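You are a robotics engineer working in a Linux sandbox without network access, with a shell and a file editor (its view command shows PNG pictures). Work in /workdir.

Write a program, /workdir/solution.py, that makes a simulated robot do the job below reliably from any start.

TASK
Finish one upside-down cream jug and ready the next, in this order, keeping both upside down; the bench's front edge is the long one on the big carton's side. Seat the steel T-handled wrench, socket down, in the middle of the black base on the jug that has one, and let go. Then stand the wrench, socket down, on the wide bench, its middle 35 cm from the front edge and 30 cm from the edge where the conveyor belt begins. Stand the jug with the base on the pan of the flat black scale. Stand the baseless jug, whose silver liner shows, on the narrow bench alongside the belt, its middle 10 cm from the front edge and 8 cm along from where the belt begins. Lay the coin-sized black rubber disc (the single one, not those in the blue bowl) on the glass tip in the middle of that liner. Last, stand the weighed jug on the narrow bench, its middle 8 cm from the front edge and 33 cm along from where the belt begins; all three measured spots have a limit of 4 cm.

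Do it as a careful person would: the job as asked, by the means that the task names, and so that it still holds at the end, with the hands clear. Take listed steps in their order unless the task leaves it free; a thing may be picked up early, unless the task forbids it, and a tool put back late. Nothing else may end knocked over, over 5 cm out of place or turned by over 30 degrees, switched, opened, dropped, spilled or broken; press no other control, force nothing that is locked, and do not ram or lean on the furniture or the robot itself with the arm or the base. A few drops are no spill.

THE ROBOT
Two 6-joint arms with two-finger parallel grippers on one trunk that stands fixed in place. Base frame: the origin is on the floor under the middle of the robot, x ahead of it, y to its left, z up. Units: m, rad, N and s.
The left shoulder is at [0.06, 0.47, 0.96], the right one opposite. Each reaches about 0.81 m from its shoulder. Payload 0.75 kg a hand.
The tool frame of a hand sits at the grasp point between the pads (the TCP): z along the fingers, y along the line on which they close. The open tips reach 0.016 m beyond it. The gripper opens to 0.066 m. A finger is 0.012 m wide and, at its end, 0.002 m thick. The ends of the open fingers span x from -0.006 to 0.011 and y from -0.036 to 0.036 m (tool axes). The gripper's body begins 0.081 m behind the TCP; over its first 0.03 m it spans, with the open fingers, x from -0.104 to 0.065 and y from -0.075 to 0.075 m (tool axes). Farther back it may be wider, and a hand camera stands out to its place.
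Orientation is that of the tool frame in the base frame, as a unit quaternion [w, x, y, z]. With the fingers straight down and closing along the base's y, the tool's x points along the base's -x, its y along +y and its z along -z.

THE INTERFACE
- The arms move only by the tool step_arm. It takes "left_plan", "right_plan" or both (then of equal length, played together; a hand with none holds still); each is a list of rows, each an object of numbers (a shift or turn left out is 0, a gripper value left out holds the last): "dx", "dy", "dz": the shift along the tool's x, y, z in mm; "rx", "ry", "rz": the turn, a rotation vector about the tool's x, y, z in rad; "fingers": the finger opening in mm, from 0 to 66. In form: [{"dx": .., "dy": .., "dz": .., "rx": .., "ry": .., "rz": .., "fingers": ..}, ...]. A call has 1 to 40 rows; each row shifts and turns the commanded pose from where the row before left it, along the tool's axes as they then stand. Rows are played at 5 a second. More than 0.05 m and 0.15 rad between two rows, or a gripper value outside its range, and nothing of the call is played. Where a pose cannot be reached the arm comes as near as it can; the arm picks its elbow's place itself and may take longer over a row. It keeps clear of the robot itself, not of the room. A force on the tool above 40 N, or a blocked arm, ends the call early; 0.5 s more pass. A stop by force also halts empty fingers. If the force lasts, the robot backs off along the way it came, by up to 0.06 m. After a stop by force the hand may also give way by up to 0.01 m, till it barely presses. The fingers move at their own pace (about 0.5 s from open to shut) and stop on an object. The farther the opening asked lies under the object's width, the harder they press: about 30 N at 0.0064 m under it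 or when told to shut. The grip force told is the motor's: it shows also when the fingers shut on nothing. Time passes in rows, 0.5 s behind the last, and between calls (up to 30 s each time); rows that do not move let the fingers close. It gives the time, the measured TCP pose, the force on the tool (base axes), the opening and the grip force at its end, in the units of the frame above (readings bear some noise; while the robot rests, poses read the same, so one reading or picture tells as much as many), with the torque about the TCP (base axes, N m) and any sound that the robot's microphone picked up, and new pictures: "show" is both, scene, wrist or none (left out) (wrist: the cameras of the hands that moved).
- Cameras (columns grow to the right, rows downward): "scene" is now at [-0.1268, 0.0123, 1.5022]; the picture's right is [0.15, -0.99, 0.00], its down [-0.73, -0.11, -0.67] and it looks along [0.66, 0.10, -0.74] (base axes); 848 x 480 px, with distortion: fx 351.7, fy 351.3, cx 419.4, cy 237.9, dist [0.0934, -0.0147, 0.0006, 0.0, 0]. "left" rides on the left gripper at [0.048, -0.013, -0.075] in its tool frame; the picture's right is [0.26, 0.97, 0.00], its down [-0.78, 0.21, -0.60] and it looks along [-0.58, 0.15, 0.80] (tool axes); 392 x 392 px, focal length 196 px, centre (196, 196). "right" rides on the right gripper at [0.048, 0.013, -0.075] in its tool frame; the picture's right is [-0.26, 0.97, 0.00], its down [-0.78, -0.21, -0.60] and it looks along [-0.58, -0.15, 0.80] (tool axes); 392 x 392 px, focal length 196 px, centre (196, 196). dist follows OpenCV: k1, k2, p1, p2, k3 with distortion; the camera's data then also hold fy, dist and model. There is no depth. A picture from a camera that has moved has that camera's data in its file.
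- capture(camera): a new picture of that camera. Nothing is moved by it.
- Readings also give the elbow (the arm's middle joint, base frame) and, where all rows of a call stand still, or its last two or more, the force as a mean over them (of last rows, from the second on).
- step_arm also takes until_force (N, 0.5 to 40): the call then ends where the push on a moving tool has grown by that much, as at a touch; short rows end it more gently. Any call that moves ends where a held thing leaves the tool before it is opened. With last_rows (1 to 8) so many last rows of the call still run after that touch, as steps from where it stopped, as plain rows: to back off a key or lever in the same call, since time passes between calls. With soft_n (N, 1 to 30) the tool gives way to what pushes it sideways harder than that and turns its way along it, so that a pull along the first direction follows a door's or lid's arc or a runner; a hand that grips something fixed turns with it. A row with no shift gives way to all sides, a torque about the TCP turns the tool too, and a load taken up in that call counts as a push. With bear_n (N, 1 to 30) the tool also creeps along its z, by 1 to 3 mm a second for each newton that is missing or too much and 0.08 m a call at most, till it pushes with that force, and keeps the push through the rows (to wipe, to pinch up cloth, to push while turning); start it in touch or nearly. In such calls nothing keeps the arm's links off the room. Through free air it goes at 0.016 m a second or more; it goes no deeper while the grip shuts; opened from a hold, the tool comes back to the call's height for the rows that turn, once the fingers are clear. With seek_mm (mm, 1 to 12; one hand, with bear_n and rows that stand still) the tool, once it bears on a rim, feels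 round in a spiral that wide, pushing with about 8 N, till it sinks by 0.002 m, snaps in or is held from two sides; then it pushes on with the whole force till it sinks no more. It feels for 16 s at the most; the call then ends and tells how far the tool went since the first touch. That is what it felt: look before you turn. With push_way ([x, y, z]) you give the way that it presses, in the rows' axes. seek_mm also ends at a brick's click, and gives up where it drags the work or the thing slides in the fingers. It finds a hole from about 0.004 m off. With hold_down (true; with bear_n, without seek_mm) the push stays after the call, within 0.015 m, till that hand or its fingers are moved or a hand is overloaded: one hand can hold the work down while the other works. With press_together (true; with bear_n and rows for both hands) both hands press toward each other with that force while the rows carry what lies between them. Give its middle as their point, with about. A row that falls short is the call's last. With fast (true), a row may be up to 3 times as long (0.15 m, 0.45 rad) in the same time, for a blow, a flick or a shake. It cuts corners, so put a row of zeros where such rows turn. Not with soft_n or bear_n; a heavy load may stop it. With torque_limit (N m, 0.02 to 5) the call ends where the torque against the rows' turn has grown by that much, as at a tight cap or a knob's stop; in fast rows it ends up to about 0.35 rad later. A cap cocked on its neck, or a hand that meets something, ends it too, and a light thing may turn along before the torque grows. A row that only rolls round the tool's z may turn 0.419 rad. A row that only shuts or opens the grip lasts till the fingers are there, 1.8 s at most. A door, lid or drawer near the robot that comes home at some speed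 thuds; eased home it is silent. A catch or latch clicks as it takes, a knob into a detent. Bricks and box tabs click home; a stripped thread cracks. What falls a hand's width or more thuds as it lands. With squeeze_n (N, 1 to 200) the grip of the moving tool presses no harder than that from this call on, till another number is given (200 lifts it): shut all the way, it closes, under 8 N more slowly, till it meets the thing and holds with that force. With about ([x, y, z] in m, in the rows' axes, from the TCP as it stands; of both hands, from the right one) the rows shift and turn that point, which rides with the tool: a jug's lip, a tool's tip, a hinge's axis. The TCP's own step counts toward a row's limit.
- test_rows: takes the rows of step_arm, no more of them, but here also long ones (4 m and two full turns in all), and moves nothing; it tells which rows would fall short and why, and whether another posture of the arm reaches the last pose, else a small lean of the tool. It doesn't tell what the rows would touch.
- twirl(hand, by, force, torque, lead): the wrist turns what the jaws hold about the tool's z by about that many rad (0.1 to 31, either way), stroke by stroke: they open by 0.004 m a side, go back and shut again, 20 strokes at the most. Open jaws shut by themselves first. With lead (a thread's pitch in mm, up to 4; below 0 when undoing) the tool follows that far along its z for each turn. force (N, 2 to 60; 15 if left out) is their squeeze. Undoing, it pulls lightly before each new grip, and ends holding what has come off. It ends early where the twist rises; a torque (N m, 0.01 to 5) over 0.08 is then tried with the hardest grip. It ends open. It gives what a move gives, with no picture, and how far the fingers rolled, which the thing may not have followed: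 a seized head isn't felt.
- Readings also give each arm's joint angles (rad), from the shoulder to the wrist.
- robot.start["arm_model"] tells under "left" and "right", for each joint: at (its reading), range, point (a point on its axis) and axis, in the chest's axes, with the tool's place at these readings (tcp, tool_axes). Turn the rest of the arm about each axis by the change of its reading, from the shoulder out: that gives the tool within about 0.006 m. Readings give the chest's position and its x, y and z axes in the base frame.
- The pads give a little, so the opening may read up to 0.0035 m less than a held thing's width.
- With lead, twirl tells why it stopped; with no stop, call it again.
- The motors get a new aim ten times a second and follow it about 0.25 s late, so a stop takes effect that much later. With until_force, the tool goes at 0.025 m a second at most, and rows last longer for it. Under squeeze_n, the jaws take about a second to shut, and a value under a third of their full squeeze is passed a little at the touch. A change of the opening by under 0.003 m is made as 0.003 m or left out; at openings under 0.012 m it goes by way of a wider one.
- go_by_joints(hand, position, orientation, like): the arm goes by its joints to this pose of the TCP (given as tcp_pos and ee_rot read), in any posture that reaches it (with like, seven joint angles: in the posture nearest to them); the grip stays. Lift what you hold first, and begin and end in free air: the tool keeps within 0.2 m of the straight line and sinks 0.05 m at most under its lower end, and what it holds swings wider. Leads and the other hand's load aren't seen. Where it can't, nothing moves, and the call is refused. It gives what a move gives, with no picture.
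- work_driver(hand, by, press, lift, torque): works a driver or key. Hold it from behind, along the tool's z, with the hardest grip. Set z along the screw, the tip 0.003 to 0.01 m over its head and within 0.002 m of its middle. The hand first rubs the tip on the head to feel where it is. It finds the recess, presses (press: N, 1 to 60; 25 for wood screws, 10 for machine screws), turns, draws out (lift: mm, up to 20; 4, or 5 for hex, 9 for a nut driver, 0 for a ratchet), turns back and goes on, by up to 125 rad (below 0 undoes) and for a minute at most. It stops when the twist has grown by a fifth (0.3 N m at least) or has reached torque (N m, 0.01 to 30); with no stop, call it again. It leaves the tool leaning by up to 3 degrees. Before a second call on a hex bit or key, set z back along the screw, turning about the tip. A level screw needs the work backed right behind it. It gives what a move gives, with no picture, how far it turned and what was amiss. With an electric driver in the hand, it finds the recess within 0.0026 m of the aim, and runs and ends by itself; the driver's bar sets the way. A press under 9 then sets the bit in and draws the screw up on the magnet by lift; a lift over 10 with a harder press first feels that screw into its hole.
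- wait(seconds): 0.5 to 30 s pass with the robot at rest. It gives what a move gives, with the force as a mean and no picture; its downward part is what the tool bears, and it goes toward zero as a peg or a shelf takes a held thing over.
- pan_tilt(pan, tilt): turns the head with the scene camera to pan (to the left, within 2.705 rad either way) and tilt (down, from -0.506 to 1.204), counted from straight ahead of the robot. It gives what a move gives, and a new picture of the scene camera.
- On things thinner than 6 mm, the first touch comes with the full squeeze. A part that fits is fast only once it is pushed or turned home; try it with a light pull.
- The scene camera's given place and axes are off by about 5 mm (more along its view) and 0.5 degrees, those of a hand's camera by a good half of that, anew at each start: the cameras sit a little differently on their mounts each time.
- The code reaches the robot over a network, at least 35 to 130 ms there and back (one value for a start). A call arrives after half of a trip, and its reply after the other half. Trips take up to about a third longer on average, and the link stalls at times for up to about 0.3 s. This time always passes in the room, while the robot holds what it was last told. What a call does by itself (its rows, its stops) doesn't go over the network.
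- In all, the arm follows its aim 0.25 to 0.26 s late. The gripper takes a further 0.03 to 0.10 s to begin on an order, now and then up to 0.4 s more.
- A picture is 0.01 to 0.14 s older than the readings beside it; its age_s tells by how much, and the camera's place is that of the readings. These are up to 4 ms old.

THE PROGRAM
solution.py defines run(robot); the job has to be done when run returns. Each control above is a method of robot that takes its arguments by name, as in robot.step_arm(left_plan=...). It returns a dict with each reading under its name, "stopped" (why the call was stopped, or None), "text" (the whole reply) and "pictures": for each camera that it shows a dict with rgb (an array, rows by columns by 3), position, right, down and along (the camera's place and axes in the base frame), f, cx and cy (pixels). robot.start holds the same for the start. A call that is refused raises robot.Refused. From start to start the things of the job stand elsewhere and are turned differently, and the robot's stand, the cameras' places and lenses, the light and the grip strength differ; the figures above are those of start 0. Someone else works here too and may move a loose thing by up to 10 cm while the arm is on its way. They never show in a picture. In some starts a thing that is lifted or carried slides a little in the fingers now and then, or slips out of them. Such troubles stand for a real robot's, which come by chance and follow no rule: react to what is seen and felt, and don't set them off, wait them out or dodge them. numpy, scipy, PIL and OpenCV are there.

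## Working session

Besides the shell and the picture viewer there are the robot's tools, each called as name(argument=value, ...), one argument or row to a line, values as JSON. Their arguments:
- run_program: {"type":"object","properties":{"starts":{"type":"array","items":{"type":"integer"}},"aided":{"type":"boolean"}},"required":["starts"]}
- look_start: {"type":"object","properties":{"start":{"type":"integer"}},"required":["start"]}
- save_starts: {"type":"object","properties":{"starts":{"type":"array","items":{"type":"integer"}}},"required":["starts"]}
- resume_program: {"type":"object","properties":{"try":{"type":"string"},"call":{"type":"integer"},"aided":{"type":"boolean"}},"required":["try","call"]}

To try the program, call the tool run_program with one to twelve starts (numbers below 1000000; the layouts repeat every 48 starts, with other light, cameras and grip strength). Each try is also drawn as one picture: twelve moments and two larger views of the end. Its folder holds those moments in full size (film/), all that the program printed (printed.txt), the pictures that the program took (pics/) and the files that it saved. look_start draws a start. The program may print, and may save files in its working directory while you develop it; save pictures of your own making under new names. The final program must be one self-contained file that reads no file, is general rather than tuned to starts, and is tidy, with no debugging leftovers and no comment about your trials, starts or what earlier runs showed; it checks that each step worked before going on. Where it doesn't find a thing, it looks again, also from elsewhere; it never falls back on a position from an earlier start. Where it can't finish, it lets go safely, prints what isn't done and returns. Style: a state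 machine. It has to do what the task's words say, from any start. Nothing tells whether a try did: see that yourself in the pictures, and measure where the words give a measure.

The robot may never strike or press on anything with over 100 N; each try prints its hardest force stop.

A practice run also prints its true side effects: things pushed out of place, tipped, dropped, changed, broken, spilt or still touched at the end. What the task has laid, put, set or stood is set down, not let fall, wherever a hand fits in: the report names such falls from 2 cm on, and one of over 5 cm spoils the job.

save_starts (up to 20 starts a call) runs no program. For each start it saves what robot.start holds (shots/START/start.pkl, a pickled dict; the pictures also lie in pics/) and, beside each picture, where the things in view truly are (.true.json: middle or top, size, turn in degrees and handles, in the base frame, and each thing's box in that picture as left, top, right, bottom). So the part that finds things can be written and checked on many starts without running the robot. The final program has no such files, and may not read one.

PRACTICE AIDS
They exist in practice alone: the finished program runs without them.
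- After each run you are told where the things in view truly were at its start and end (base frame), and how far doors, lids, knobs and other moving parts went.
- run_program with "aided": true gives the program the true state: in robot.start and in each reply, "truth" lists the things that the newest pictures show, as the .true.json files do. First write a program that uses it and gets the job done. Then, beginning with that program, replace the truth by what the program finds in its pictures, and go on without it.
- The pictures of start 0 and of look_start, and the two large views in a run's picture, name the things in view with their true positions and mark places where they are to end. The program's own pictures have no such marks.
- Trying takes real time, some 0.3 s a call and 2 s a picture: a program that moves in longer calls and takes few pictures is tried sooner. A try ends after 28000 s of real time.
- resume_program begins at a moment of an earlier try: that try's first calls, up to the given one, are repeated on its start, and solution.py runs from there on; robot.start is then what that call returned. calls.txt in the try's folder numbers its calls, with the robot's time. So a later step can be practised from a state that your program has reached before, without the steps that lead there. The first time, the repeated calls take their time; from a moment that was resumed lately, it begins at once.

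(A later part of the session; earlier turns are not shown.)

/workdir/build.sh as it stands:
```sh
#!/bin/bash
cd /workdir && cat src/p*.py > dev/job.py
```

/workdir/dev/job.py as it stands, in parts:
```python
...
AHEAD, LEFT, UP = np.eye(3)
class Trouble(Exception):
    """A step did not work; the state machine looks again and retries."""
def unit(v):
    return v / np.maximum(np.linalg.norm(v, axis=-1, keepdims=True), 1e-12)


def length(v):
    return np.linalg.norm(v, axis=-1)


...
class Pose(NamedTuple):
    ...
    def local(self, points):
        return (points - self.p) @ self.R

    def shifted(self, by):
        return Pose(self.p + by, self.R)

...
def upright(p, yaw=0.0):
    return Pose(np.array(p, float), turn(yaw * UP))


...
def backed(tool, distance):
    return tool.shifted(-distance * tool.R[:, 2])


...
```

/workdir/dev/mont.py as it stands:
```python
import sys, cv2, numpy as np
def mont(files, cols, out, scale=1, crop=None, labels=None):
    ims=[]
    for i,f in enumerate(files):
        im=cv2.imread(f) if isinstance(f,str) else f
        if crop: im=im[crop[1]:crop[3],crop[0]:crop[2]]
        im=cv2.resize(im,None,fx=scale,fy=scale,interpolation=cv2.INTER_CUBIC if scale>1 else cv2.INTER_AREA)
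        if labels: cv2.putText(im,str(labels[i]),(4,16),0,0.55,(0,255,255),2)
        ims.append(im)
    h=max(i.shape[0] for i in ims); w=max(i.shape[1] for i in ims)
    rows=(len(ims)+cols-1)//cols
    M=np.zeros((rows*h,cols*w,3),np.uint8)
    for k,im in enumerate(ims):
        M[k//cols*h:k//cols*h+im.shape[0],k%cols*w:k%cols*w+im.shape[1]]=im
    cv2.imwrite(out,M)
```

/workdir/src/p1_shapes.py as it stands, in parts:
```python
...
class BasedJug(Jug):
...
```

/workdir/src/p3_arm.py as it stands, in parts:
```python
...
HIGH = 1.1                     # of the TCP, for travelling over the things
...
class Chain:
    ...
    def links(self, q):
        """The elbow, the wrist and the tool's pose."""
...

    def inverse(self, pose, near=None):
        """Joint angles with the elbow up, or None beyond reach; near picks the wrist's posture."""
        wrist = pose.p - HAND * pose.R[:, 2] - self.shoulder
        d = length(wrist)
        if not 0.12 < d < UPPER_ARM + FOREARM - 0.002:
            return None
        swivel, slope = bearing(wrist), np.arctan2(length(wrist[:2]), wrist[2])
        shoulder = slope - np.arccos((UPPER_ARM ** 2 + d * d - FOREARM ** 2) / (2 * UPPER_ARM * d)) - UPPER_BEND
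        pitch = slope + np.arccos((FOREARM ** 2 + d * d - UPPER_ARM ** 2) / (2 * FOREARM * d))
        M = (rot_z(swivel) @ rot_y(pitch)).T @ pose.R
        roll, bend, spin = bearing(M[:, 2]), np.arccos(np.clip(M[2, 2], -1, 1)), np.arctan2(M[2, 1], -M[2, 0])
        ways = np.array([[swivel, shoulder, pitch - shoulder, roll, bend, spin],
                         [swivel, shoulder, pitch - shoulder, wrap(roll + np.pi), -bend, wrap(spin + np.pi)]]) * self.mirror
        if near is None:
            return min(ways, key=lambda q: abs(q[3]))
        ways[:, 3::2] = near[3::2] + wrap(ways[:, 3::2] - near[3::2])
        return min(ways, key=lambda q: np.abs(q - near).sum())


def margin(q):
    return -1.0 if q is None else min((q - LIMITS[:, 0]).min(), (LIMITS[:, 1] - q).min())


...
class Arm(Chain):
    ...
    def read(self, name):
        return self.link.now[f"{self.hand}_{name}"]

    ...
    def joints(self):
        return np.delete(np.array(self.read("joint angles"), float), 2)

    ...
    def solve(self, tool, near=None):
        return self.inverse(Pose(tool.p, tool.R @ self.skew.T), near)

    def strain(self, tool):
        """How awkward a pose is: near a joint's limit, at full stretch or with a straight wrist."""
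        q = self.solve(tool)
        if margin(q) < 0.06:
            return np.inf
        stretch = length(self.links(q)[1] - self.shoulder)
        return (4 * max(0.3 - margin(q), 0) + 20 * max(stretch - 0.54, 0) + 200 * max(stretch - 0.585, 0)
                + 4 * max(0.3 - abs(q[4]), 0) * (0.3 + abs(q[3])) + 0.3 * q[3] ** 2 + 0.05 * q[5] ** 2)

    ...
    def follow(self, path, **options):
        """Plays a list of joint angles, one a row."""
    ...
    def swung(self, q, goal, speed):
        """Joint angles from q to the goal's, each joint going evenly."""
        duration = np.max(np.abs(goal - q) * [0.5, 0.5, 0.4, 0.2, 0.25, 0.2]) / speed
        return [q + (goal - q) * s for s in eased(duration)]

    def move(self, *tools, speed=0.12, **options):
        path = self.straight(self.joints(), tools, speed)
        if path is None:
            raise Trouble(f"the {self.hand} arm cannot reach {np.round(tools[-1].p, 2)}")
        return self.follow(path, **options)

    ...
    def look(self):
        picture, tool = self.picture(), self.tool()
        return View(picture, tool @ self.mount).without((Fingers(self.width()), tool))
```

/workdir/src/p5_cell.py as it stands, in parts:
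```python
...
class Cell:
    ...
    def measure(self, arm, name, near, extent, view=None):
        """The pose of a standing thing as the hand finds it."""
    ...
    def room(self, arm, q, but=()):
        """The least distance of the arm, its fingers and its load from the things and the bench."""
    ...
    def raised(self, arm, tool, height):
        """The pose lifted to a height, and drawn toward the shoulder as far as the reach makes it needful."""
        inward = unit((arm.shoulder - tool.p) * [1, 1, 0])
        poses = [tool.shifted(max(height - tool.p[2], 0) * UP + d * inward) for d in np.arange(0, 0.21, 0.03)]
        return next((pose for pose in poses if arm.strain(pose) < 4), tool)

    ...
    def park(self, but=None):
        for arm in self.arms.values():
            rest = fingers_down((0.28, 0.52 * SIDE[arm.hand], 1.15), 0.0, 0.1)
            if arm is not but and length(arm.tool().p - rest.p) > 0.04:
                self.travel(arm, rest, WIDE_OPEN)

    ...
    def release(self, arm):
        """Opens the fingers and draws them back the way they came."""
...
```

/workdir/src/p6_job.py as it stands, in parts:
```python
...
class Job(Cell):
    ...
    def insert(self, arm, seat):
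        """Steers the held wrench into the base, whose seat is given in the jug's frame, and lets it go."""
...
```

```bash
cd /workdir; cat src/p5*.py
```

```text
# ---------------------------------------------------------------- looking and handling

SHAPES = {"based": BasedJug(), "baseless": BaselessJug(), "stack": Stack(), "wrench": Wrench(), "disc": Disc(),
          "scale": Scale()}
BENCH_HEIGHT = 0.72
GAZES = [(0.0, 0.8), (0.25, 0.7), (-0.25, 0.9)]
LOOKOUTS = [("right", 0.22, -0.3), ("right", 0.2, -0.12), ("right", 0.2, -0.48), ("left", 0.25, 0.1), ("left", 0.3, 0.32)]
HEAD_SPREAD = [0.02, 0.02, 0.015, 0.005, 0.005, 0.1]
HAND_SPREAD = [0.02, 0.02, 0.015, 0.04, 0.04, 0.06]
CLOSE_SPREAD = [0.006, 0.006, 0.004, 0.006, 0.006, 0.01]


class Cell:
    """The robot at the bench: where the things are, and how they are found, taken and set down.

    Poses are kept as the head's camera finds them; each arm adds its own offset."""

    def __init__(self, robot):
        self.link = Link(robot)
        self.arms = {hand: Arm(self.link, hand) for hand in SIDE}
        self.bench = None
        self.things = {}

    # ---- the head's camera

    def head_views(self):
        """Pictures from one gaze after another, each brought in line with the bench."""
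        for pan, tilt in GAZES:
            view = View(self.link.call("pan_tilt", pan=pan, tilt=tilt)["pictures"]["scene"])
            near, extent = (self.bench, (0.03, 0.03, 0)) if self.bench else (upright((0.33, 0, BENCH_HEIGHT)), (0.2, 0.32, 0))
            seen = find(view, Bench(), near, extent, [0.02, 0.02, 0.0005, 0.002, 0.002, 0.05])
            if seen:
                self.bench = self.bench or upright(seen.pose.p, seen.pose.yaw())
                view.pose = self.bench @ upright(seen.pose.p, seen.pose.yaw()).inverse() @ view.pose
                yield view

    def unblocked(self, view, name, pose, offset=0.0):
        """The view less the things that stand nearer to its camera than the named one would at the pose."""
        def distance(key, at):
            return length(at.put(SHAPES[key].top * UP) - view.pose.p)

        others = {key: at.shifted(offset) for key, at in self.things.items() if key != name}
        return view.without(*[(SHAPES[key], at) for key, at in others.items()
                              if SHAPES[key].top > 0.05 and distance(key, at) < distance(name, pose)])

    def spot_in(self, view, name, near, extent, swing):
        """A sighting in the head's picture, slid along the line of sight to the height of near."""
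        shape = SHAPES[name]
        seen = find(self.unblocked(view, name, near), shape, near, (*extent, 0), HEAD_SPREAD, swing, 5 if extent[0] > 0.1 else 2)
        if not seen or seen.share < 0.55:
            return None
        middle, eye = seen.pose.put(shape.top / 2 * UP), view.pose.p
        middle = eye + (middle - eye) * (near.p[2] + shape.top / 2 - eye[2]) / (middle[2] - eye[2])
        return seen._replace(pose=upright(middle - shape.top / 2 * UP, seen.pose.yaw()))

    def spot(self, view, name):
        """Looks where the thing was left, and then all over the bench."""
        known, places = self.things.pop(name, None), []
        if known:
            places.append((known, (0.03, 0.03), 0.2))
        if name == "wrench" and "based" in self.things:
            places.append((self.things["based"].shifted(BasedJug.FLOOR * UP), (0.02, 0.02), np.pi))
        if name == "based" and "scale" in self.things:
            places.append((self.pan(), (0.04, 0.04), np.pi))
        places.append((self.bench @ upright((0.24, 0.0, 0.0)), (0.24, 0.56), np.pi))
        for place in places:
            seen = self.spot_in(view, name, *place)
            if seen:
                self.things[name] = seen.pose
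                return True
        return False

    def survey(self, *needed):
        """Finds the tall things and the needed ones anew; what the head misses, the hands look for."""
        self.park()
        missing = [name for name in SHAPES if name in needed or SHAPES[name].top > 0.05]
        for view in self.head_views():
            missing = [name for name in missing if not self.spot(view, name)]
            if not set(missing) & set(needed):
                return
        if not self.bench:
            raise Trouble("the bench is not in sight")
        for name in set(missing) & set(needed):
            self.hunt(name)

    def pan(self):
        return self.things["scale"] @ upright(Scale.middle + Scale.top * UP)

    # ---- the hands' cameras

    def calibrate(self, arm):
        """Measures the camera's mount against the fingers, which are held up before the wall for it."""
        pictures = []
        for yaw, lean in ((0.0, 1.05), (-0.3, 0.9), (0.3, 1.2), (-0.6, 1.1)):
            self.travel(arm, fingers_down((0.38, 0.5 * SIDE[arm.hand], 1.2), yaw * SIDE[arm.hand], lean), WIDE_OPEN)
            pictures.append(arm.picture())
            if len(pictures) > 1:
                arm.mount = measure_mount(pictures[-2:], arm.read_pose().inverse() @ camera_of(pictures[-1]), arm.width())
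                if arm.mount:
                    return
        raise Trouble(f"the {arm.hand} camera does not show the fingers")

    def vantage(self, arm, tool, point, distance):
        """A pose like the tool's from which the point shows above the fingers."""
        for lean, d in grid([0.0, 0.15, 0.3], distance * np.array([1, 0.85, 0.7])):
            toward = unit(np.cross(tool.R[:, 2], (point - arm.shoulder) * [1, 1, 0]))
            R = turn(lean * toward) @ tool.R
            pose = Pose(point - R @ (arm.mount.p + d * np.array([-0.17, 0.0, 1.0])), R)
            if arm.strain(pose) < 4 and self.room(arm, arm.solve(pose)) > 0.015:
                return pose
        return backed(tool, 0.09)

    def hunt(self, name):
        """Looks for a thing from above, from one place after another."""
        for hand, *place in LOOKOUTS:
            arm = self.arms[hand]
            near = (self.bench @ upright((*place, 0.0))).shifted(arm.offset)
            self.park(but=arm)
            self.travel(arm, self.vantage(arm, fingers_down(near.p + 0.3 * UP, -0.3 * SIDE[hand], 0.15), near.p, 0.46), WIDE_OPEN)
            view = self.unblocked(arm.look(), name, near, arm.offset)
            seen = find(view, SHAPES[name], near, (0.15, 0.15, 0), HAND_SPREAD, np.pi, 5)
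            if seen and seen.share > 0.55:
                pose = arm.level(seen.pose)
                self.things[name] = upright((*(pose.p - arm.offset)[:2], BENCH_HEIGHT), pose.yaw())
                return
        raise Trouble(f"the {name} is not to be found")

    def measure(self, arm, name, near, extent, view=None):
        """The pose of a standing thing as the hand finds it."""
        shape, view = SHAPES[name], self.unblocked(view or arm.look(), name, near, arm.offset)
        if arm.load:
            view = view.without((SHAPES[arm.load.name], arm.tool() @ arm.load.pose))
        spread = np.array(HAND_SPREAD if extent > 0.02 else CLOSE_SPREAD)
        if shape.top < 0.01:
            spread[3:5] = 0.002
        seen = find(view, shape, near, (extent, extent, min(extent, 0.01)), spread, *((0.12, 3) if extent > 0.02 else (0.0, 1)))
        if not seen:
            raise Trouble(f"the {name} is not where it was")
        if extent > 0.02:
            return arm.level(seen.pose)
        return seen.pose.turned(-seen.pose.tilt(), seen.pose.put(shape.top * UP))

    def check_load(self, arm, view=None):
        """Makes sure that the hand still holds its load, and measures how that sits in the fingers."""
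        view, shape, (least, most) = view or arm.look(), SHAPES[arm.load.name], arm.load.hold.widths
        if not least <= arm.width() <= most:
            raise Trouble(f"the {arm.load.name} has slipped from the fingers")
        if shape.top > 0.01:
            seen = find_held(view, shape, arm.tool(), arm.tool() @ arm.load.pose)
            if seen.share > 0.6 and seen.count > 25:
                arm.load = arm.load._replace(pose=arm.tool().inverse() @ seen.pose)

    # ---- getting about

    def clearance(self, points, but=()):
        rooms = [SHAPES[name].room(pose.local(points)).min() for name, pose in self.things.items() if name not in but]
        return min([*rooms, points[:, 2].min() - BENCH_HEIGHT + 0.01])

    def room(self, arm, q, but=()):
        """The least distance of the arm, its fingers and its load from the things and the bench."""
        tool = arm.tool(q)
        tips = tool.put(grid([0.004], [-0.04, 0.0, 0.04], [0.016, -0.03]))
        if arm.load:
            tips = np.vstack([tips, (tool @ arm.load.pose).put(SHAPES[arm.load.name].skin())])
            but = (*but, arm.load.name)
        return self.clearance(np.vstack([arm.body(q), tips]) - arm.offset, but)

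    def raised(self, arm, tool, height):
        """The pose lifted to a height, and drawn toward the shoulder as far as the reach makes it needful."""
        inward = unit((arm.shoulder - tool.p) * [1, 1, 0])
        poses = [tool.shifted(max(height - tool.p[2], 0) * UP + d * inward) for d in np.arange(0, 0.21, 0.03)]
        return next((pose for pose in poses if arm.strain(pose) < 4), tool)

    def travel(self, arm, goal, fingers=None):
        """Goes to a pose in free air, over the things if they are in the way."""
        start, now, routes = arm.joints(), arm.tool(), []
        speed = 0.16 if arm.load else 0.25
        for out, home in ((0, 0), (0, HIGH), (HIGH, 0), (HIGH, HIGH), (HIGH + 0.08, HIGH + 0.08)):
            first = arm.straight(start, [self.raised(arm, now, out)], speed) if out > now.p[2] else [start]
            over = arm.solve(self.raised(arm, goal, home))
            if first is None or margin(over) < 0.01:
                continue
            last = arm.straight(over, [goal], speed) if home > goal.p[2] else [over]
            if last is None:
                continue
            path = first + arm.swung(first[-1], over, speed) + last
            rooms = np.array([self.room(arm, q) for q in path])
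            wanted = min(0.035, rooms[0] - 0.003, rooms[-1] - 0.003)
            routes.append((max(wanted - rooms.min(), 0), len(routes), path))
            if rooms.min() >= wanted:
                break
        if not routes or min(routes)[0] > 0.025:
            raise Trouble(f"the {arm.hand} arm has no free way")
        arm.follow(min(routes)[2], fingers=fingers)

    def park(self, but=None):
        for arm in self.arms.values():
            rest = fingers_down((0.28, 0.52 * SIDE[arm.hand], 1.15), 0.0, 0.1)
            if arm is not but and length(arm.tool().p - rest.p) > 0.04:
                self.travel(arm, rest, WIDE_OPEN)

    # ---- taking and setting down

    def choose(self, name, goals):
        """The arm, hold and goal that suit best, or None. The goals come as (pose, cost)."""
        pose, options = self.things[name], []
        for arm in self.arms.values():
            for hold in HOLDS[name]:
                tool = pose.shifted(arm.offset) @ hold.tool
                cost = hold.cost + arm.strain(tool)
                if cost < 12:
                    cost += 0.3 * arm.strain(backed(tool, 0.07)) + 0.3 * arm.strain(tool.shifted(0.04 * UP))
                if cost < 12:
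                    cost += self.crowding(arm, tool, name)
                    options.append((cost, arm, hold))
        best, choice = 25.0, None
        for cost, arm, hold in sorted(options, key=lambda option: option[0]):
            for goal, extra in goals:
                if cost + extra < best:
                    tool = goal.shifted(arm.offset) @ hold.tool
                    total = cost + extra + arm.strain(tool) + 0.3 * arm.strain(tool.shifted(0.04 * UP))
                    if total < best:
                        total += 0.3 * arm.strain(backed(tool, 0.06)) + self.crowding(arm, tool, name)
                    if total < best:
                        best, choice = total, (arm, hold, goal)
        return choice

    def crowding(self, arm, tool, name):
        room = self.clearance(arm.body(arm.solve(tool)) - arm.offset, (name,))
        return np.inf if room < 0.006 else 100 * max(0.035 - room, 0)

    def take(self, arm, name, hold):
        shape, pose = SHAPES[name], self.things[name].shifted(arm.offset)
        self.park(but=arm)
        distance = 0.27 if shape.top > 0.1 else 0.22
        self.travel(arm, self.vantage(arm, pose @ hold.tool, pose.put(shape.top * UP), distance), WIDE_OPEN)
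        pose = self.measure(arm, name, pose, 0.04)
        arm.offset = pose.p - self.things[name].p
        arm.move(backed(pose @ hold.tool, 0.06))
        pose = self.measure(arm, name, pose, 0.012)
        tool = pose @ hold.tool
        arm.move(backed(tool, 0.04), fingers=hold.opening)
        arm.settle(backed(tool, 0.04), 0.003)
        arm.move(backed(tool, 0.006), speed=0.05)
        arm.settle(tool, 0.002)
        held = arm.tool().inverse() @ pose
        width = arm.grip(0.0, hold.force)
        if not hold.widths[0] <= width <= hold.widths[1]:
            raise Trouble(f"the fingers did not shut on the {name} as they should")
        arm.load = Load(name, hold, held.shifted((hold.tool.inverse().p - held.p) * LEFT), pose)

    def holding(self, arm, pose):
        """The tool's pose that puts the load at the given one."""
        return pose @ arm.load.pose.inverse()

    def lift(self, arm, height):
        pose = arm.load.origin.shifted(height * UP)
        arm.move(self.holding(arm, pose), speed=0.05)
        self.check_load(arm)
        arm.move(self.holding(arm, pose), speed=0.05)

    def glide(self, arm, goal, height):
        """Carries the load upright and in a straight line, at the given level of its foot."""
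        start = arm.tool() @ arm.load.pose
        yaw, by = start.yaw(), wrap(goal.yaw() - start.yaw())
        way = [upright((*(start.p + (goal.p - start.p) * s)[:2], height), yaw + by * s) for s in np.linspace(0, 1, 6)[1:]]
        arm.move(*[self.holding(arm, pose) for pose in way], speed=0.08)

    def set_down(self, arm, goal):
        for height in (0.02, 0.012):
            self.check_load(arm)
            arm.move(self.holding(arm, goal.shifted(height * UP)), speed=0.04)
        if not arm.touch_down(0.008 if SHAPES[arm.load.name].top > 0.1 else 0.005, 0.04):
            raise Trouble(f"nothing is under the {arm.load.name}")
        self.release(arm)

    def release(self, arm):
        """Opens the fingers and draws them back the way they came."""
        load, tool = arm.load, arm.tool()
        pose = tool @ load.pose
        arm.grip(load.hold.opening)
        arm.load = None
        self.things[load.name] = upright(pose.p - arm.offset, pose.yaw())
        arm.move(backed(tool, 0.02), speed=0.04)
        arm.move(backed(tool, 0.06))
```

```bash
cd /workdir; cat src/p6*.py; cat dev/stub.py; cat dev/ov.py; cat dev/show.py
```

```text
# ---------------------------------------------------------------- the job

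WRENCH_SPOT, BASELESS_SPOT, WEIGHED_SPOT = (0.35, 0.30), (0.10, -0.08), (0.08, -0.33)
NEAR_ENOUGH = 0.02
MOST_TRIES = 6


class Job(Cell):
    """Each state looks whether its step is done. If so it names the next state, else it acts and looks again."""

    STEPS = {
        "prepare": "getting ready",
        "seat_wrench": "seating the wrench in the base",
        "stand_wrench": "standing the wrench on the wide bench",
        "weigh_jug": "standing the jug with the base on the scale",
        "stand_baseless": "standing the baseless jug on the narrow bench",
        "lay_disc": "laying the disc on the glass tip",
        "stand_weighed": "standing the weighed jug on the narrow bench",
    }

    def run(self):
        state, tries = "prepare", dict.fromkeys(self.STEPS, 0)
        while state in self.STEPS and tries[state] < MOST_TRIES:
            tries[state] += 1
            try:
                state = getattr(self, state)()
            except Trouble as trouble:
                print(f"Trouble while {self.STEPS[state]}: {trouble}.")
                self.let_go()
        if state == "done":
            print("The job is done.")
        else:
            self.let_go()
            print("Not done: " + "; ".join(list(self.STEPS.values())[list(self.STEPS).index(state):]) + ".")

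    # ---- the states

    def prepare(self):
        for arm in self.arms.values():
            if not arm.mount:
                self.calibrate(arm)
        return "seat_wrench"

    def seat_wrench(self):
        self.survey("based", "wrench")
        jug, wrench = self.things["based"], self.things["wrench"]
        seats = [jug @ upright(BasedJug.FLOOR * UP, np.pi / 4 + k * np.pi / 2) for k in range(4)]
        goals = [(seat, 0.3 * abs(wrap(seat.yaw() - wrench.yaw())) + self.onward_strain(seat)) for seat in seats]
        arm, hold, seat = self.plan("wrench", goals)
        self.take(arm, "wrench", hold)
        self.lift(arm, 0.03)
        self.insert(arm, jug.inverse() @ seat)
        return "stand_wrench"

    def stand_wrench(self):
        self.survey("wrench")
        if self.stands_on("wrench", self.spot_pose(WRENCH_SPOT)):
            return "weigh_jug"
        arm, hold, goal = self.plan("wrench", self.goals("wrench", self.spot_pose(WRENCH_SPOT)))
        self.take(arm, "wrench", hold)
        self.lift(arm, 0.035)
        goal = goal.shifted(arm.offset)
        self.travel(arm, self.holding(arm, goal.shifted(0.04 * UP)))
        self.set_down(arm, goal)
        return "stand_wrench"

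    def weigh_jug(self):
        self.survey("based", "scale")
        if self.stands_on("based", self.pan()):
            return "stand_baseless"
        self.shift_jug("based", self.pan())
        return "weigh_jug"

    def stand_baseless(self):
        self.survey("baseless")
        if self.stands_on("baseless", self.spot_pose(BASELESS_SPOT)):
            return "lay_disc"
        self.shift_jug("baseless", self.spot_pose(BASELESS_SPOT))
        return "stand_baseless"

    def lay_disc(self):
        self.survey("baseless", "disc")
        tip = self.things["baseless"].put(BaselessJug.TIP * UP)
        arm, hold, goal = self.plan("disc", [(upright(tip, yaw), 0.5 * abs(yaw)) for yaw in np.linspace(-1.5, 1.5, 13)])
        self.take(arm, "disc", hold)
        self.lift(arm, 0.03)
        jug = self.things["baseless"].shifted(arm.offset)
        self.travel(arm, self.vantage(arm, self.holding(arm, goal.shifted(arm.offset)), jug.put(Jug.top * UP), 0.25))
        jug = self.measure(arm, "baseless", jug, 0.04)
        for height in (0.045, 0.015):
            self.check_load(arm)
            arm.move(self.holding(arm, upright(jug.put((BaselessJug.TIP + height) * UP), goal.yaw())), speed=0.08)
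            jug = self.measure(arm, "baseless", jug, 0.012)
        arm.settle(self.holding(arm, upright(jug.put((BaselessJug.TIP + 0.003) * UP), goal.yaw())), 0.002)
        self.release(arm)
        del self.things["disc"]
        return "stand_weighed"

    def stand_weighed(self):
        self.survey("based")
        if self.stands_on("based", self.spot_pose(WEIGHED_SPOT)):
            return "done"
        self.shift_jug("based", self.spot_pose(WEIGHED_SPOT))
        return "stand_weighed"

    # ---- their parts

    def spot_pose(self, spot):
        return self.bench @ upright((*spot, 0.0))

    def middle_of(self, name, place):
        """The point of a thing that belongs over the place: on the pan, that is the jug's axis."""
        return SHAPES[name].middle if place.p[2] < BENCH_HEIGHT + 0.005 else np.zeros(3)

    def stands_on(self, name, place):
        miss = self.things[name].put(self.middle_of(name, place)) - place.p
        return length(miss[:2]) < NEAR_ENOUGH and abs(miss[2]) < 0.05

    def goals(self, name, place):
        """The poses that put a thing on a place, each with what it costs in turning and in crowding."""
        shape, start, goals = SHAPES[name], self.things[name], []
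        for by in np.linspace(-1.8, 1.8, 19):
            goal = upright(place.p, start.yaw() + by) @ upright(-self.middle_of(name, place))
            shares = np.linspace(0.25, 1, 4) if isinstance(shape, Jug) else [1.0]
            room = min(self.clearance(upright(start.p + (goal.p - start.p) * s + 0.03 * UP, start.yaw() + by * s)
                                      .put(shape.skin()), (name,)) for s in shares)
            if room > 0.002:
                goals.append((goal, 0.6 * abs(by) + 150 * max(0.025 - room, 0)))
        return goals

    def onward_strain(self, seat):
        """How hard it would be for the left hand to take the wrench from this seat."""
        return min(6.0, *(self.arms["left"].strain(seat @ hold.tool) + hold.cost for hold in HOLDS["wrench"]))

    def plan(self, name, goals):
        choice = self.choose(name, goals)
        if not choice:
            raise Trouble(f"no hand can take the {name} where it has to go")
        return choice

    def shift_jug(self, name, place):
        arm, hold, goal = self.plan(name, self.goals(name, place))
        self.take(arm, name, hold)
        goal = goal.shifted(arm.offset)
        height = max(goal.p[2], arm.load.origin.p[2]) + 0.018
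        self.lift(arm, height - arm.load.origin.p[2])
        self.glide(arm, goal, height)
        self.set_down(arm, goal)

    def insert(self, arm, seat):
        """Steers the held wrench into the base, whose seat is given in the jug's frame, and lets it go."""
        jug, rim = self.things["based"].shifted(arm.offset), BasedJug.CROWN - BasedJug.FLOOR
        beside = self.holding(arm, jug @ seat @ upright((0.0, 0.0, 0.045)))
        self.travel(arm, beside.shifted(beside.R @ [-0.012, 0.05 * SIDE[arm.hand], 0.0]))
        view = arm.look()
        self.check_load(arm, view)
        jug = self.measure(arm, "based", jug, 0.04, view)
        arm.move(self.holding(arm, jug @ seat @ upright((0.0, 0.0, 0.025))), speed=0.06)
        for attempt in range(24):
            view = arm.look()
            self.check_load(arm, view)
            jug = self.measure(arm, "based", jug, 0.004, view)
            miss = ((jug @ seat).inverse() @ arm.tool() @ arm.load.pose).p
            print('  miss', attempt, miss * 1000)
            if miss[2] < rim - 0.003:
                arm.touch_down(0.004, 0.012)
                return self.release(arm)
            aside = 0.0007 * heading(2.4 * attempt) * (attempt > 6)
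            over, inside = (self.holding(arm, jug @ seat @ upright(aside + z * UP)) for z in (rim + 0.004, rim - 0.006))
            if miss[2] > rim + 0.008 or length(miss[:2]) > 0.003:
                arm.move(arm.tool().shifted(max(rim + 0.004 - miss[2], 0) * UP), over, speed=0.03)
            else:
                arm.move(arm.tool().shifted(max(rim + 0.004 - miss[2], 0) * UP), over, inside, speed=0.015)
        raise Trouble("the wrench does not go into the base")

    def let_go(self):
        """Puts back what a hand still holds, and frees the hands."""
        for arm in self.arms.values():
            try:
                if arm.load and arm.load.hold.widths[0] <= arm.width():
                    origin = arm.load.origin
                    if isinstance(SHAPES[arm.load.name], Jug):
                        self.glide(arm, origin, max((arm.tool() @ arm.load.pose).p[2], origin.p[2] + 0.02))
                    else:
                        self.travel(arm, self.holding(arm, origin.shifted(0.04 * UP)))
                    self.set_down(arm, origin)
            except Trouble as trouble:
                print(f"Trouble while putting back: {trouble}.")
            try:
                if arm.load or arm.tool().p[2] < HIGH:
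                    arm.grip(max(arm.width(), 0.044))
                    arm.load = None
                    arm.move(backed(arm.tool(), 0.05), speed=0.06)
            except Trouble as trouble:
                print(f"Trouble while letting go: {trouble}.")


def run(robot):
    Job(robot).run()
import sys, os, time, traceback
sys.path.insert(0,'/workdir/dev')
import importlib, job, rec, draw
import numpy as np, cv2
from job import *
def instrument(R):
    np.set_printoptions(linewidth=200,suppress=True,precision=1)
    os.makedirs('ov',exist_ok=True)
    NAMES={'BasedJug':'based vacuum jug','BaselessJug':'baseless vacuum jug','Wrench':'socket wrench','Disc':'rubber tip guard'}
    depth=[0]; cnt=[0]
    def log(tag,view,shape,seen,near):
        n=type(shape).__name__; hand=view.rgb.shape[1]<500
        print(f'  #{R.n} {tag} {"H" if hand else "S"} {n}', 'NONE near' if not seen else f'{seen.share:.2f}/{seen.count}',(seen.pose if seen else near).p*1000,'' if not seen else f'yaw {np.degrees(seen.pose.yaw()):.1f} tilt {np.degrees(seen.pose.tilt()[:2])} d {(seen.pose.put(shape.top*UP)-near.put(shape.top*UP))*1000}')
        if n!='Bench' or not seen:
            cnt[0]+=1; cv2.imwrite(f'ov/{R.n:03d}_{cnt[0]:03d}_{n}.jpg',draw.overlay(view,[(shape,seen.pose if seen else near)],2))
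    f0,fit0=job.find,job.fit
    def find(view,shape,near,*a,**k):
        depth[0]+=1; s=f0(view,shape,near,*a,**k); depth[0]-=1; log('find',view,shape,s,near); return s
    def fit(view,shape,pose,*a,**k):
        s=fit0(view,shape,pose,*a,**k)
        if not depth[0] and len(k.get('reaches',()))!=8: log('fit',view,shape,s,pose)
        return s
    fh0=job.find_held
    def find_held(view,shape,tool,last):
        depth[0]+=1; s=fh0(view,shape,tool,last); depth[0]-=1; log('held',view,shape,s,last); return s
    job.find,job.fit,job.find_held=find,fit,find_held
    def truth(only=None):
        out=[]
        for t in R.truth or []:
            if t['name'] in (NAMES.values() if only is None else [NAMES[type(SHAPES[only]).__name__]]) and 'centre' in t and t['centre'][0]<.8: out.append(f"{t['name'][:8]} {np.array(t['centre'])*1000} y{t['yaw']:.0f} t{t['tilt']} z{t['foot_top_z'][0]}")
        return '; '.join(out)
    def trace(cls,name,show=None):
        f=getattr(cls,name)
        def g(self,*a,**k):
            t=time.process_time(); n=R.n
            if show is None: print(f'#{R.n} {name} t={R.last.get("clock")}',truth() if name in Job.STEPS else '')
            r=f(self,*a,**k)
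            if show: print(f'  #{n}-{R.n} {name}',show(self,a,r),f'cpu {time.process_time()-t:.1f}')
            return r
        setattr(cls,name,g)
    for s in list(Job.STEPS)+['let_go']: trace(Job,s)
    def choice(s,a,r):
        if not r: return None
        arm,h,g=r; T=s.things[a[0]]@h.tool
        return f'{arm.hand} z {T.R[:,2].round(2).tolist()} p {T.p*1000} q {np.degrees(arm.solve(T))} dyaw {np.degrees(wrap(g.yaw()-s.things[a[0]].yaw())):.0f} q {np.degrees(arm.solve(g@h.tool))}'
    trace(Cell,'choose',choice)
    trace(Cell,'take',lambda s,a,r:f'w {a[0].width()*1000:.1f} off {a[0].offset*1000} skew {np.degrees(turn_of(a[0].skew))} held-nominal {(a[2].tool@a[0].load.pose).put(a[2].tool.p)*1000-a[2].tool.p*1000}')
    trace(Cell,'check_load',lambda s,a,r:f'w {a[0].width()*1000:.1f} '+truth(a[0].load.name))
    trace(Arm,'touch_down',lambda s,a,r:f'{r} lag {(s.read_pose().p-s.aim.p)*1000} F {s.read("wrist_force")}')
    trace(Cell,'calibrate',lambda s,a,r:a[0].mount.p*1000)
def run(robot):
    sys.stdout=open('out.txt','w',buffering=1)
    R=rec.Rec(robot); instrument(R)
    try: job.run(R)
    except Exception: traceback.print_exc(file=sys.stdout)
    print('calls',R.n,'clock',R.last.get('clock'))
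    sys.stdout=sys.__stdout__
    print(''.join(l for l in open('out.txt') if l[0] not in ' #')[-700:])
import sys,glob,os; sys.path.insert(0,'/workdir/dev')
from mont import mont; import cv2
# usage: ov.py run cols scale pattern...   (call numbers, optionally with shape: 23 or 23W)
run=sys.argv[1]
run=max(glob.glob('runs/*/'),key=os.path.getmtime) if run=='last' else sorted(glob.glob('runs/'+run+('' if 'start' in run else '*')))[0]
F=[]
for a in sys.argv[4:]:
    n=int(''.join(c for c in a if c.isdigit())); t=''.join(c for c in a if not c.isdigit())
    F+=sorted(glob.glob(f'{run}/ov/{n:03d}_*_{t}*'))
ims=[cv2.imread(f) for f in F]; ims=[i[:520] if i.shape[1]<900 else i[200:720,450:1234] for i in ims]
mont(ims,int(sys.argv[2]),'view/a.png',scale=float(sys.argv[3]),labels=[os.path.basename(f)[:3]+os.path.basename(f)[7:-4] for f in F])
import sys,glob,os; sys.path.insert(0,'dev')
from rec import *; from mont import mont
# usage: show.py run cols scale n1 n2 ...   (call numbers; suffix s/l/r picks camera)
run=sys.argv[1]
if run=='last': run=max(glob.glob('runs/*/'),key=os.path.getmtime)
elif not run.startswith('runs'): run=glob.glob('runs/'+run+'*')[0]
L=load(run); cols=int(sys.argv[2]); sc=float(sys.argv[3]); ims=[];lab=[]
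if len(sys.argv)==4: print([f"{i}{c[0]}" for i,(n,k,r) in enumerate(L) for c in r.get('pictures',{})]); sys.exit()
for a in sys.argv[4:]:
    i=int(a.rstrip('slr'))
    for c,p in L[i][2]['pictures'].items():
        if a[-1].isdigit() or a[-1]==c[0]:
            im=np.uint8(255*(p['rgb'][...,::-1]/255.)**.75)
            if c=='scene': im=cv2.resize(im[100:380,270:620],(490,392),interpolation=cv2.INTER_CUBIC)[:,49:441]
            ims.append(im); lab.append(f'{i}{c[0]}')
mont(ims,cols,'view/a.png',scale=sc,labels=lab)
```

```bash
cd /workdir; ls runs/015_start4 runs/015_start4/film; cat dev/rec.py; ls runs
```

```text
runs/015_start4:
calls.txt
film
film.png
log.pkl
out.txt
ov
pics
printed.txt
solution.py

runs/015_start4/film:
00_0s.png
01_20s.png
02_46s.png
03_68s.png
04_82s.png
05_108s.png
06_132s.png
07_158s.png
08_178s.png
09_210s.png
10_246s.png
11_262s.png
import pickle, cv2, numpy as np, time, copy
def pack(r):
    r=dict(r); r.pop('text',None) if len(r.get('text',''))>3000 else None
    P={}
    for k,c in r.get('pictures',{}).items():
        c=dict(c); c['rgb']=cv2.imencode('.png',c['rgb'],[cv2.IMWRITE_PNG_COMPRESSION,1])[1]; P[k]=c
    r['pictures']=P
    return r
def unpack(r):
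    for c in r.get('pictures',{}).values():
        if c['rgb'].ndim<3: c['rgb']=cv2.imdecode(c['rgb'],cv2.IMREAD_COLOR)
    return r
class Rec:
    def __init__(s,robot):
        s.robot=robot; s.start=robot.start; s.Refused=robot.Refused; s.f=open('log.pkl','wb'); s.n=0
        s.last=robot.start; s.truth=robot.start.get('truth')
        pickle.dump(('start',{},pack(robot.start)),s.f)
    def __getattr__(s,name):
        def call(**kw):
            r=getattr(s.robot,name)(**kw); s.n+=1; s.last=r
            if 'truth' in r: s.truth=r['truth']
            pickle.dump((name,kw,pack(r)),s.f); s.f.flush()
            return r
        return call
    def note(s,tag,**kw):
        pickle.dump(('note',dict(tag=tag,**kw),{}),s.f); s.f.flush()
def load(path,notes=False):
    import os
    if os.path.isdir(path): path+='/log.pkl'
    out=[]
    with open(path,'rb') as f:
        while True:
            try: n,k,r=pickle.load(f)
            except EOFError: break
            if n=='note' and not notes: continue
            out.append((n,k,unpack(r)))
    return out
def thing(truth,name,near=None):
    T=[t for t in truth if t['name']==name]
    if near is not None: T.sort(key=lambda t:np.linalg.norm(np.array(t.get('centre',t.get('top')))[:len(near)]-near))
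    return T[0] if T else None
003_start1
004_start0
005_start4
005_start7
006_start1
006_start2
006_start5
007_start4
008_start4
009_start4
010_start4
011_start4
012_start0
012_start1
012_start10
012_start11
012_start12
012_start2
012_start3
012_start5
012_start6
012_start7
012_start8
012_start9
013_start4
014_start4
015_start4
```

View /workdir/start0/pics/000_scene.png

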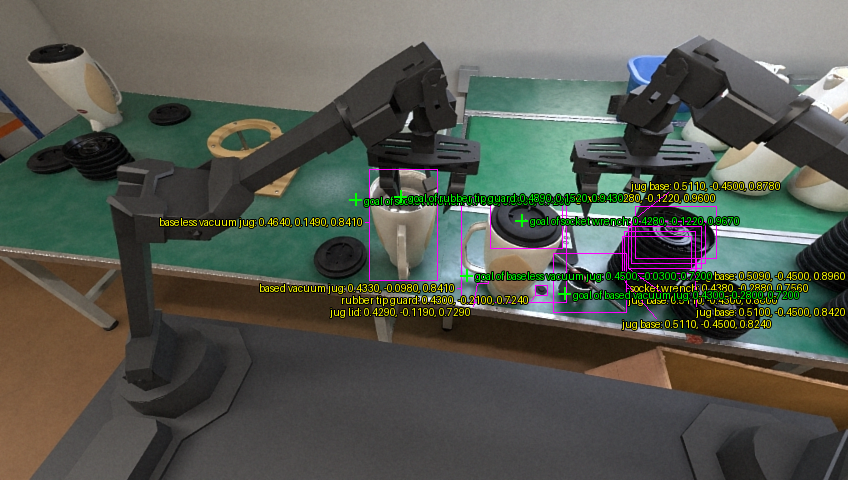

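```bash
cd /workdir; python3 -c "
import cv2
im=cv2.imread('runs/015_start4/film/05_108s.png'); print(im.shape)
im=cv2.imread('runs/015_start4/film.png'); print(im.shape)
"; python3 dev/ov.py 015 3 0.6 41 43 49 52
```

```text
(400, 640, 3)
(1000, 1280, 3)
```

View /workdir/runs/015_start4/film.png

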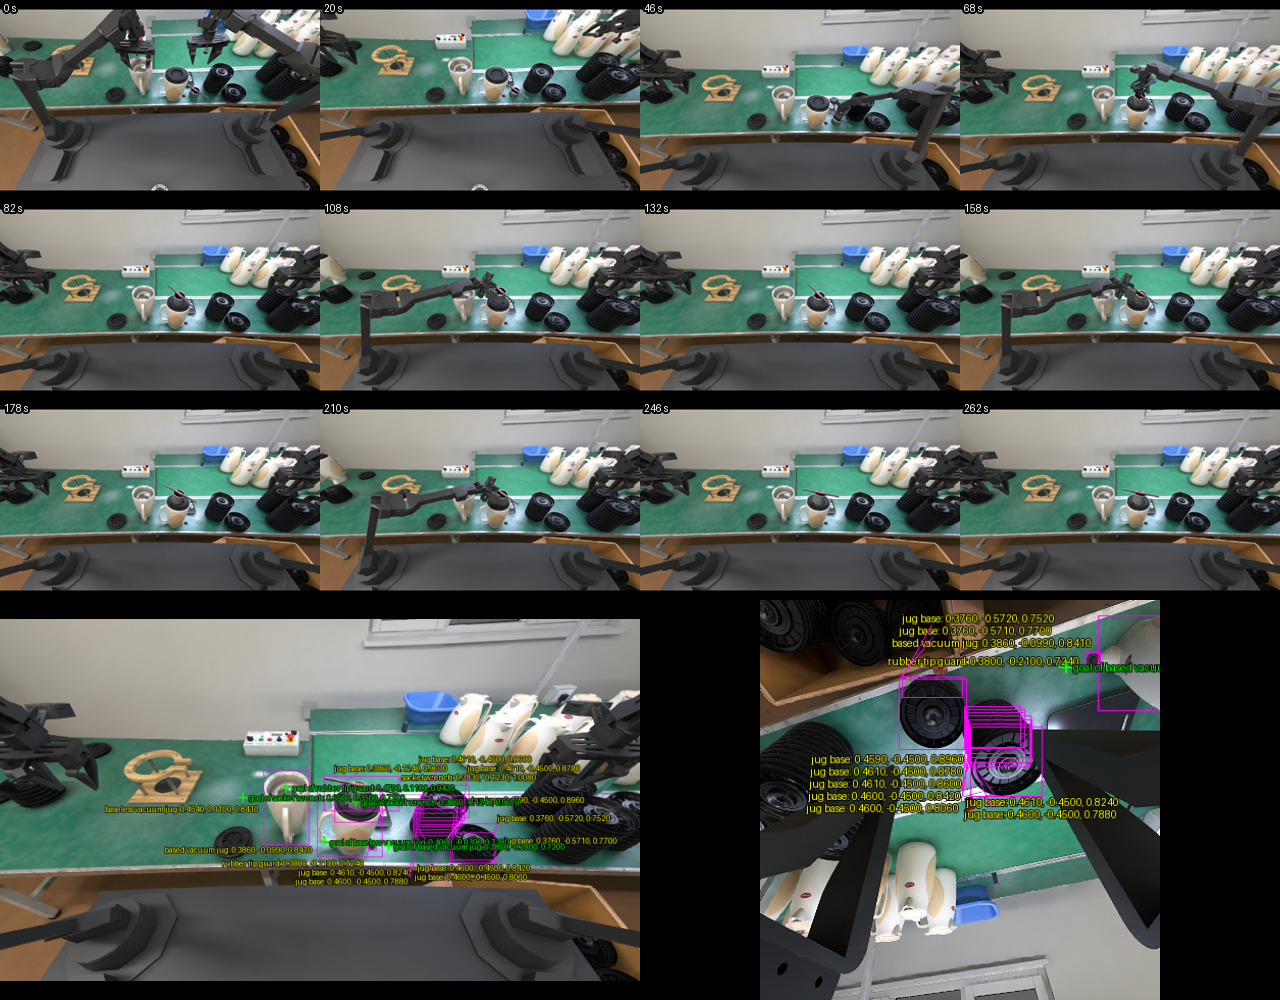

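View /workdir/view/a.png

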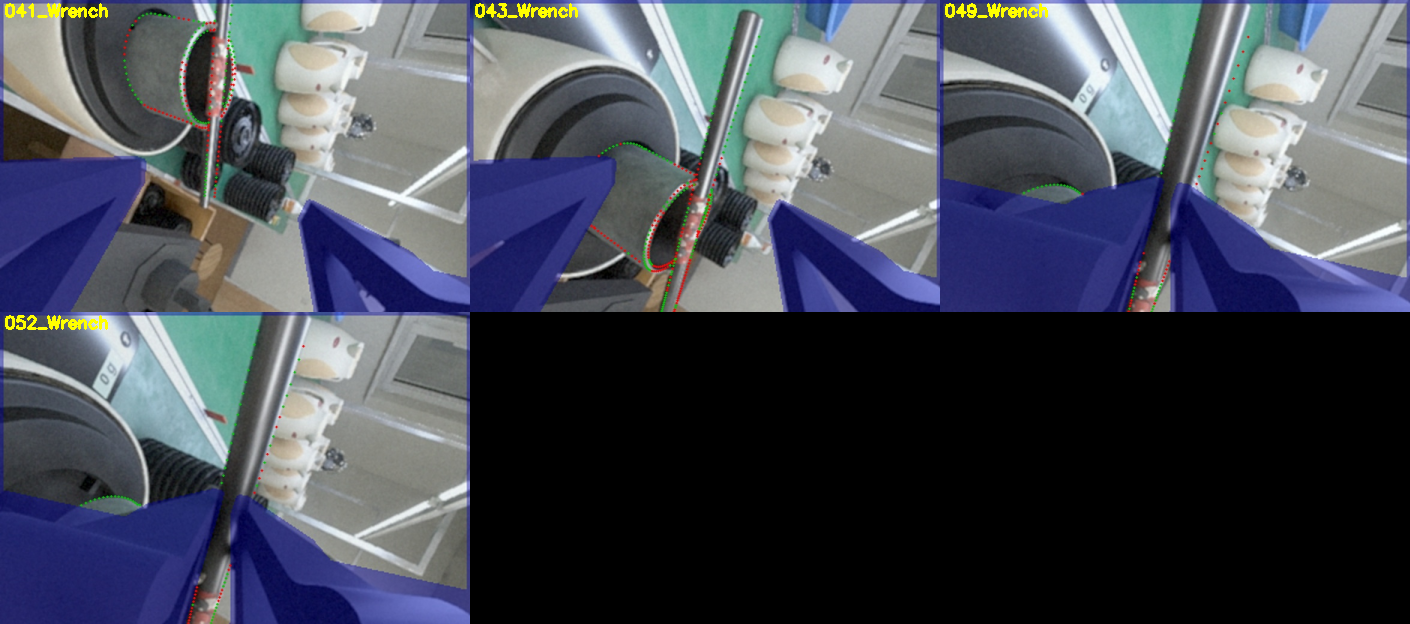

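```bash
cd /workdir; python3 - <<'E'
import re
p='src/p5_cell.py'; s=open(p).read()
a=s.index('    def raised(self'); b=s.index('    def park(self')
s=s[:a]+'''    def raised(self, arm, q, height):
        """Joint angles with the tool lifted to a height, and drawn in as far as the reach makes it needful."""
        tool = arm.tool(q)
        inward = unit((arm.shoulder - tool.p) * [1, 1, 0])
        for d in np.arange(0, 0.21, 0.03) if height > tool.p[2] else ():
            high = arm.solve(tool.shifted((height - tool.p[2]) * UP + d * inward), q)
            if margin(high) > 0.06 and arm.stretch(high) < 0.585:
                return high
        return q

    def travel(self, arm, goal, fingers=None):
        """Goes to a pose in free air, over the things if they are in the way."""
        start, end, routes = arm.joints(), arm.solve(goal), []
        if margin(end) < 0.01:
            raise Trouble(f"the {arm.hand} arm cannot reach {np.round(goal.p, 2)}")
        low = max(arm.tool().p[2], goal.p[2]) + 0.03
        for out, home in ((0, 0), (0, low), (low, low), (0, HIGH), (HIGH, 0), (HIGH, HIGH), (HIGH + 0.08, HIGH + 0.08)):
            stops = [start, self.raised(arm, start, out), self.raised(arm, end, home), end]
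            path = [start] + [q for a, b in zip(stops, stops[1:]) if a is not b
                              for q in arm.swung(a, b, 0.16 if arm.load else 0.25)]
            rooms, places = np.array([self.room(arm, q) for q in path]), np.array([arm.tool(q).p for q in path])
            from_ends = [rooms[k] - 0.004 + 0.15 * length(places - places[k]) for k in (0, -1)]
            routes.append(((np.minimum(np.minimum(*from_ends), 0.035) - rooms).max(), len(routes), path[1:]))
            if routes[-1][0] <= 0:
                break
        lack, _, path = min(routes)
        if lack > 0.02:
            raise Trouble(f"the {arm.hand} arm has no free way")
        arm.follow(path, fingers=fingers)

'''+s[b:]
s=s.replace('''        arm.move(backed(pose @ hold.tool, 0.06))
        pose = self.measure(arm, name, pose, 0.012)''','''        self.travel(arm, backed(pose @ hold.tool, 0.06))
        pose = self.measure(arm, name, pose, 0.012)''')
s=s.replace('''places.append((self.bench @ upright((0.24, 0.0, 0.0)), (0.24, 0.56), np.pi))''','''places.append((self.bench @ upright((0.24, 0.0, 0.0)), (0.24, 0.48 if name == "disc" else 0.56), np.pi))''')
open(p,'w').write(s)
p='src/p3_arm.py'; s=open(p).read()
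s=s.replace('''        stretch = length(self.links(q)[1] - self.shoulder)
''','''        stretch = self.stretch(q)
''')
s=s.replace('''    def inverse(self, pose, near=None):''','''    def stretch(self, q):
        return length(self.links(q)[1] - self.shoulder)

    def inverse(self, pose, near=None):''')
open(p,'w').write(s)
p='src/p6_job.py'; s=open(p).read()
s=s.replace('''        self.insert(arm, jug.inverse() @ seat)
        return "stand_wrench"
''','''        jug = self.insert(arm, jug.inverse() @ seat)
        view = arm.look()
        wrench = self.measure(arm, "wrench", self.things["wrench"].shifted(arm.offset), 0.012, view)
        miss = self.measure(arm, "based", jug, 0.012, view).local(wrench.p) - BasedJug.FLOOR * UP
        print('  seated', miss * 1000)
        return "stand_wrench"
''')
s=s.replace('''                return self.release(arm)
''','''                self.release(arm)
                return jug
''')
open(p,'w').write(s)
E
./build.sh
```

```text
(no output)
```

run_program(
  starts=[4],
  aided=true,
)

```text
start 4: the program ran to its end; ended at 488 s after 245 calls; force stops 2, the hardest at 41 N; side effects: none; picture: runs/016_start4/film.png
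truly, at the start (base frame, m): socket wrench middle [0.388, -0.288, 0.756], turned -136.0 degrees; jug base middle [0.378, -0.122, 0.96], turned 78.0 degrees; based vacuum jug middle [0.383, -0.098, 0.841], turned 78.0 degrees; baseless vacuum jug middle [0.454, 0.11, 0.841], turned 180.0 degrees; rubber tip guard middle [0.38, -0.21, 0.724], turned -90.0 degrees; glass tip of the liner top [0.479, 0.11, 0.943], turned 60.0 degrees; jug base middle [0.459, -0.45, 0.896], turned -52.0 degrees; jug base middle [0.461, -0.45, 0.878], turned 80.0 degrees; jug base middle [0.461, -0.45, 0.86], turned -171.0 degrees; jug base middle [0.46, -0.45, 0.842], turned 35.0 degrees; jug lid middle [0.379, -0.119, 0.729], turned to 0.0 degrees (shut 0.0, open 70.0); jug base middle [0.461, -0.45, 0.824], turned 156.0 degrees; jug base middle [0.46, -0.45, 0.806], turned 62.0 degrees; jug lid middle [0.476, 0.11, 0.729], turned to 0.0 degrees (shut 0.0, open 70.0)
truly, at the end (base frame, m): socket wrench middle [0.694, 0.356, 0.756], turned -55.0 degrees; jug base middle [0.556, -0.187, 0.978], turned 75.0 degrees; end bench top [0.73, 0.8, 0.72], turned -90.0 degrees; based vacuum jug middle [0.562, -0.163, 0.859], turned 75.0 degrees; baseless vacuum jug middle [0.392, -0.034, 0.841], turned -179.0 degrees; rubber tip guard middle [0.371, -0.121, 0.724], turned -114.0 degrees; glass tip of the liner top [0.417, -0.034, 0.943], turned 61.0 degrees; jug base middle [0.459, -0.45, 0.896], turned -52.0 degrees; jug base middle [0.461, -0.45, 0.878], turned 80.0 degrees; jug base middle [0.461, -0.45, 0.86], turned -171.0 degrees; jug base middle [0.46, -0.45, 0.842], turned 35.0 degrees; jug base middle [0.461, -0.45, 0.824], turned 156.0 degrees; jug base middle [0.376, -0.571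, 0.77], turned 108.0 degrees; jug base middle [0.46, -0.45, 0.806], turned 62.0 degrees; jug base middle [0.46, -0.45, 0.788], turned -36.0 degrees; jug base middle [0.376, -0.572, 0.752], turned 62.0 degrees
truly, parts that move: jug lid turns from 0 (shut) to 70 (open) degrees: 0 at the start, 0 to 0 on the way, 0 at the end; jug lid turns from 0 (shut) to 70 (open) degrees: 0 at the start, 0 to 0 on the way, 0 at the end; jug lid turns from 0 (shut) to 70 (open) degrees: 0 at the start, 0 to 0 on the way, 0 at the end; kitchen scale tare button slides from 0 (shut) to 2 (open) mm: -0 at the start, -0 to -0 on the way, -0 at the end; mains switch turns from 0 (shut) to 90 (open) degrees: 90 at the start, 90 to 90 on the way, 90 at the end; start button slides from 0 (shut) to 4 (open) mm: -0 at the start, -0 to -0 on the way, -0 at the end; jug lid turns from 0 (shut) to 70 (open) degrees: 0 at the start, 0 to 0 on the way, 0 at the end; stop button slides from 0 (shut) to 4 (open) mm: -0 at the start, -0 to -0 on the way, -0 at the end
ight arm has no free way.
Trouble while laying the disc on the glass tip: the right arm has no free way.
Trouble while putting back: the right arm was stopped: stopped in row 1 (right hand): the force on the tool passed its limit at 40 N (the readings are from after the stop); the commanded pose is now the measured one.
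Trouble while laying the disc on the glass tip: the disc is not where it was.
Trouble while laying the disc on the glass tip: no hand can take the disc where it has to go.
Trouble while laying the disc on the glass tip: no hand can take the disc where it has to go.
Not done: laying the disc on the glass tip; standing the weighed jug on the narrow bench.
calls 245 clock 488.3
```

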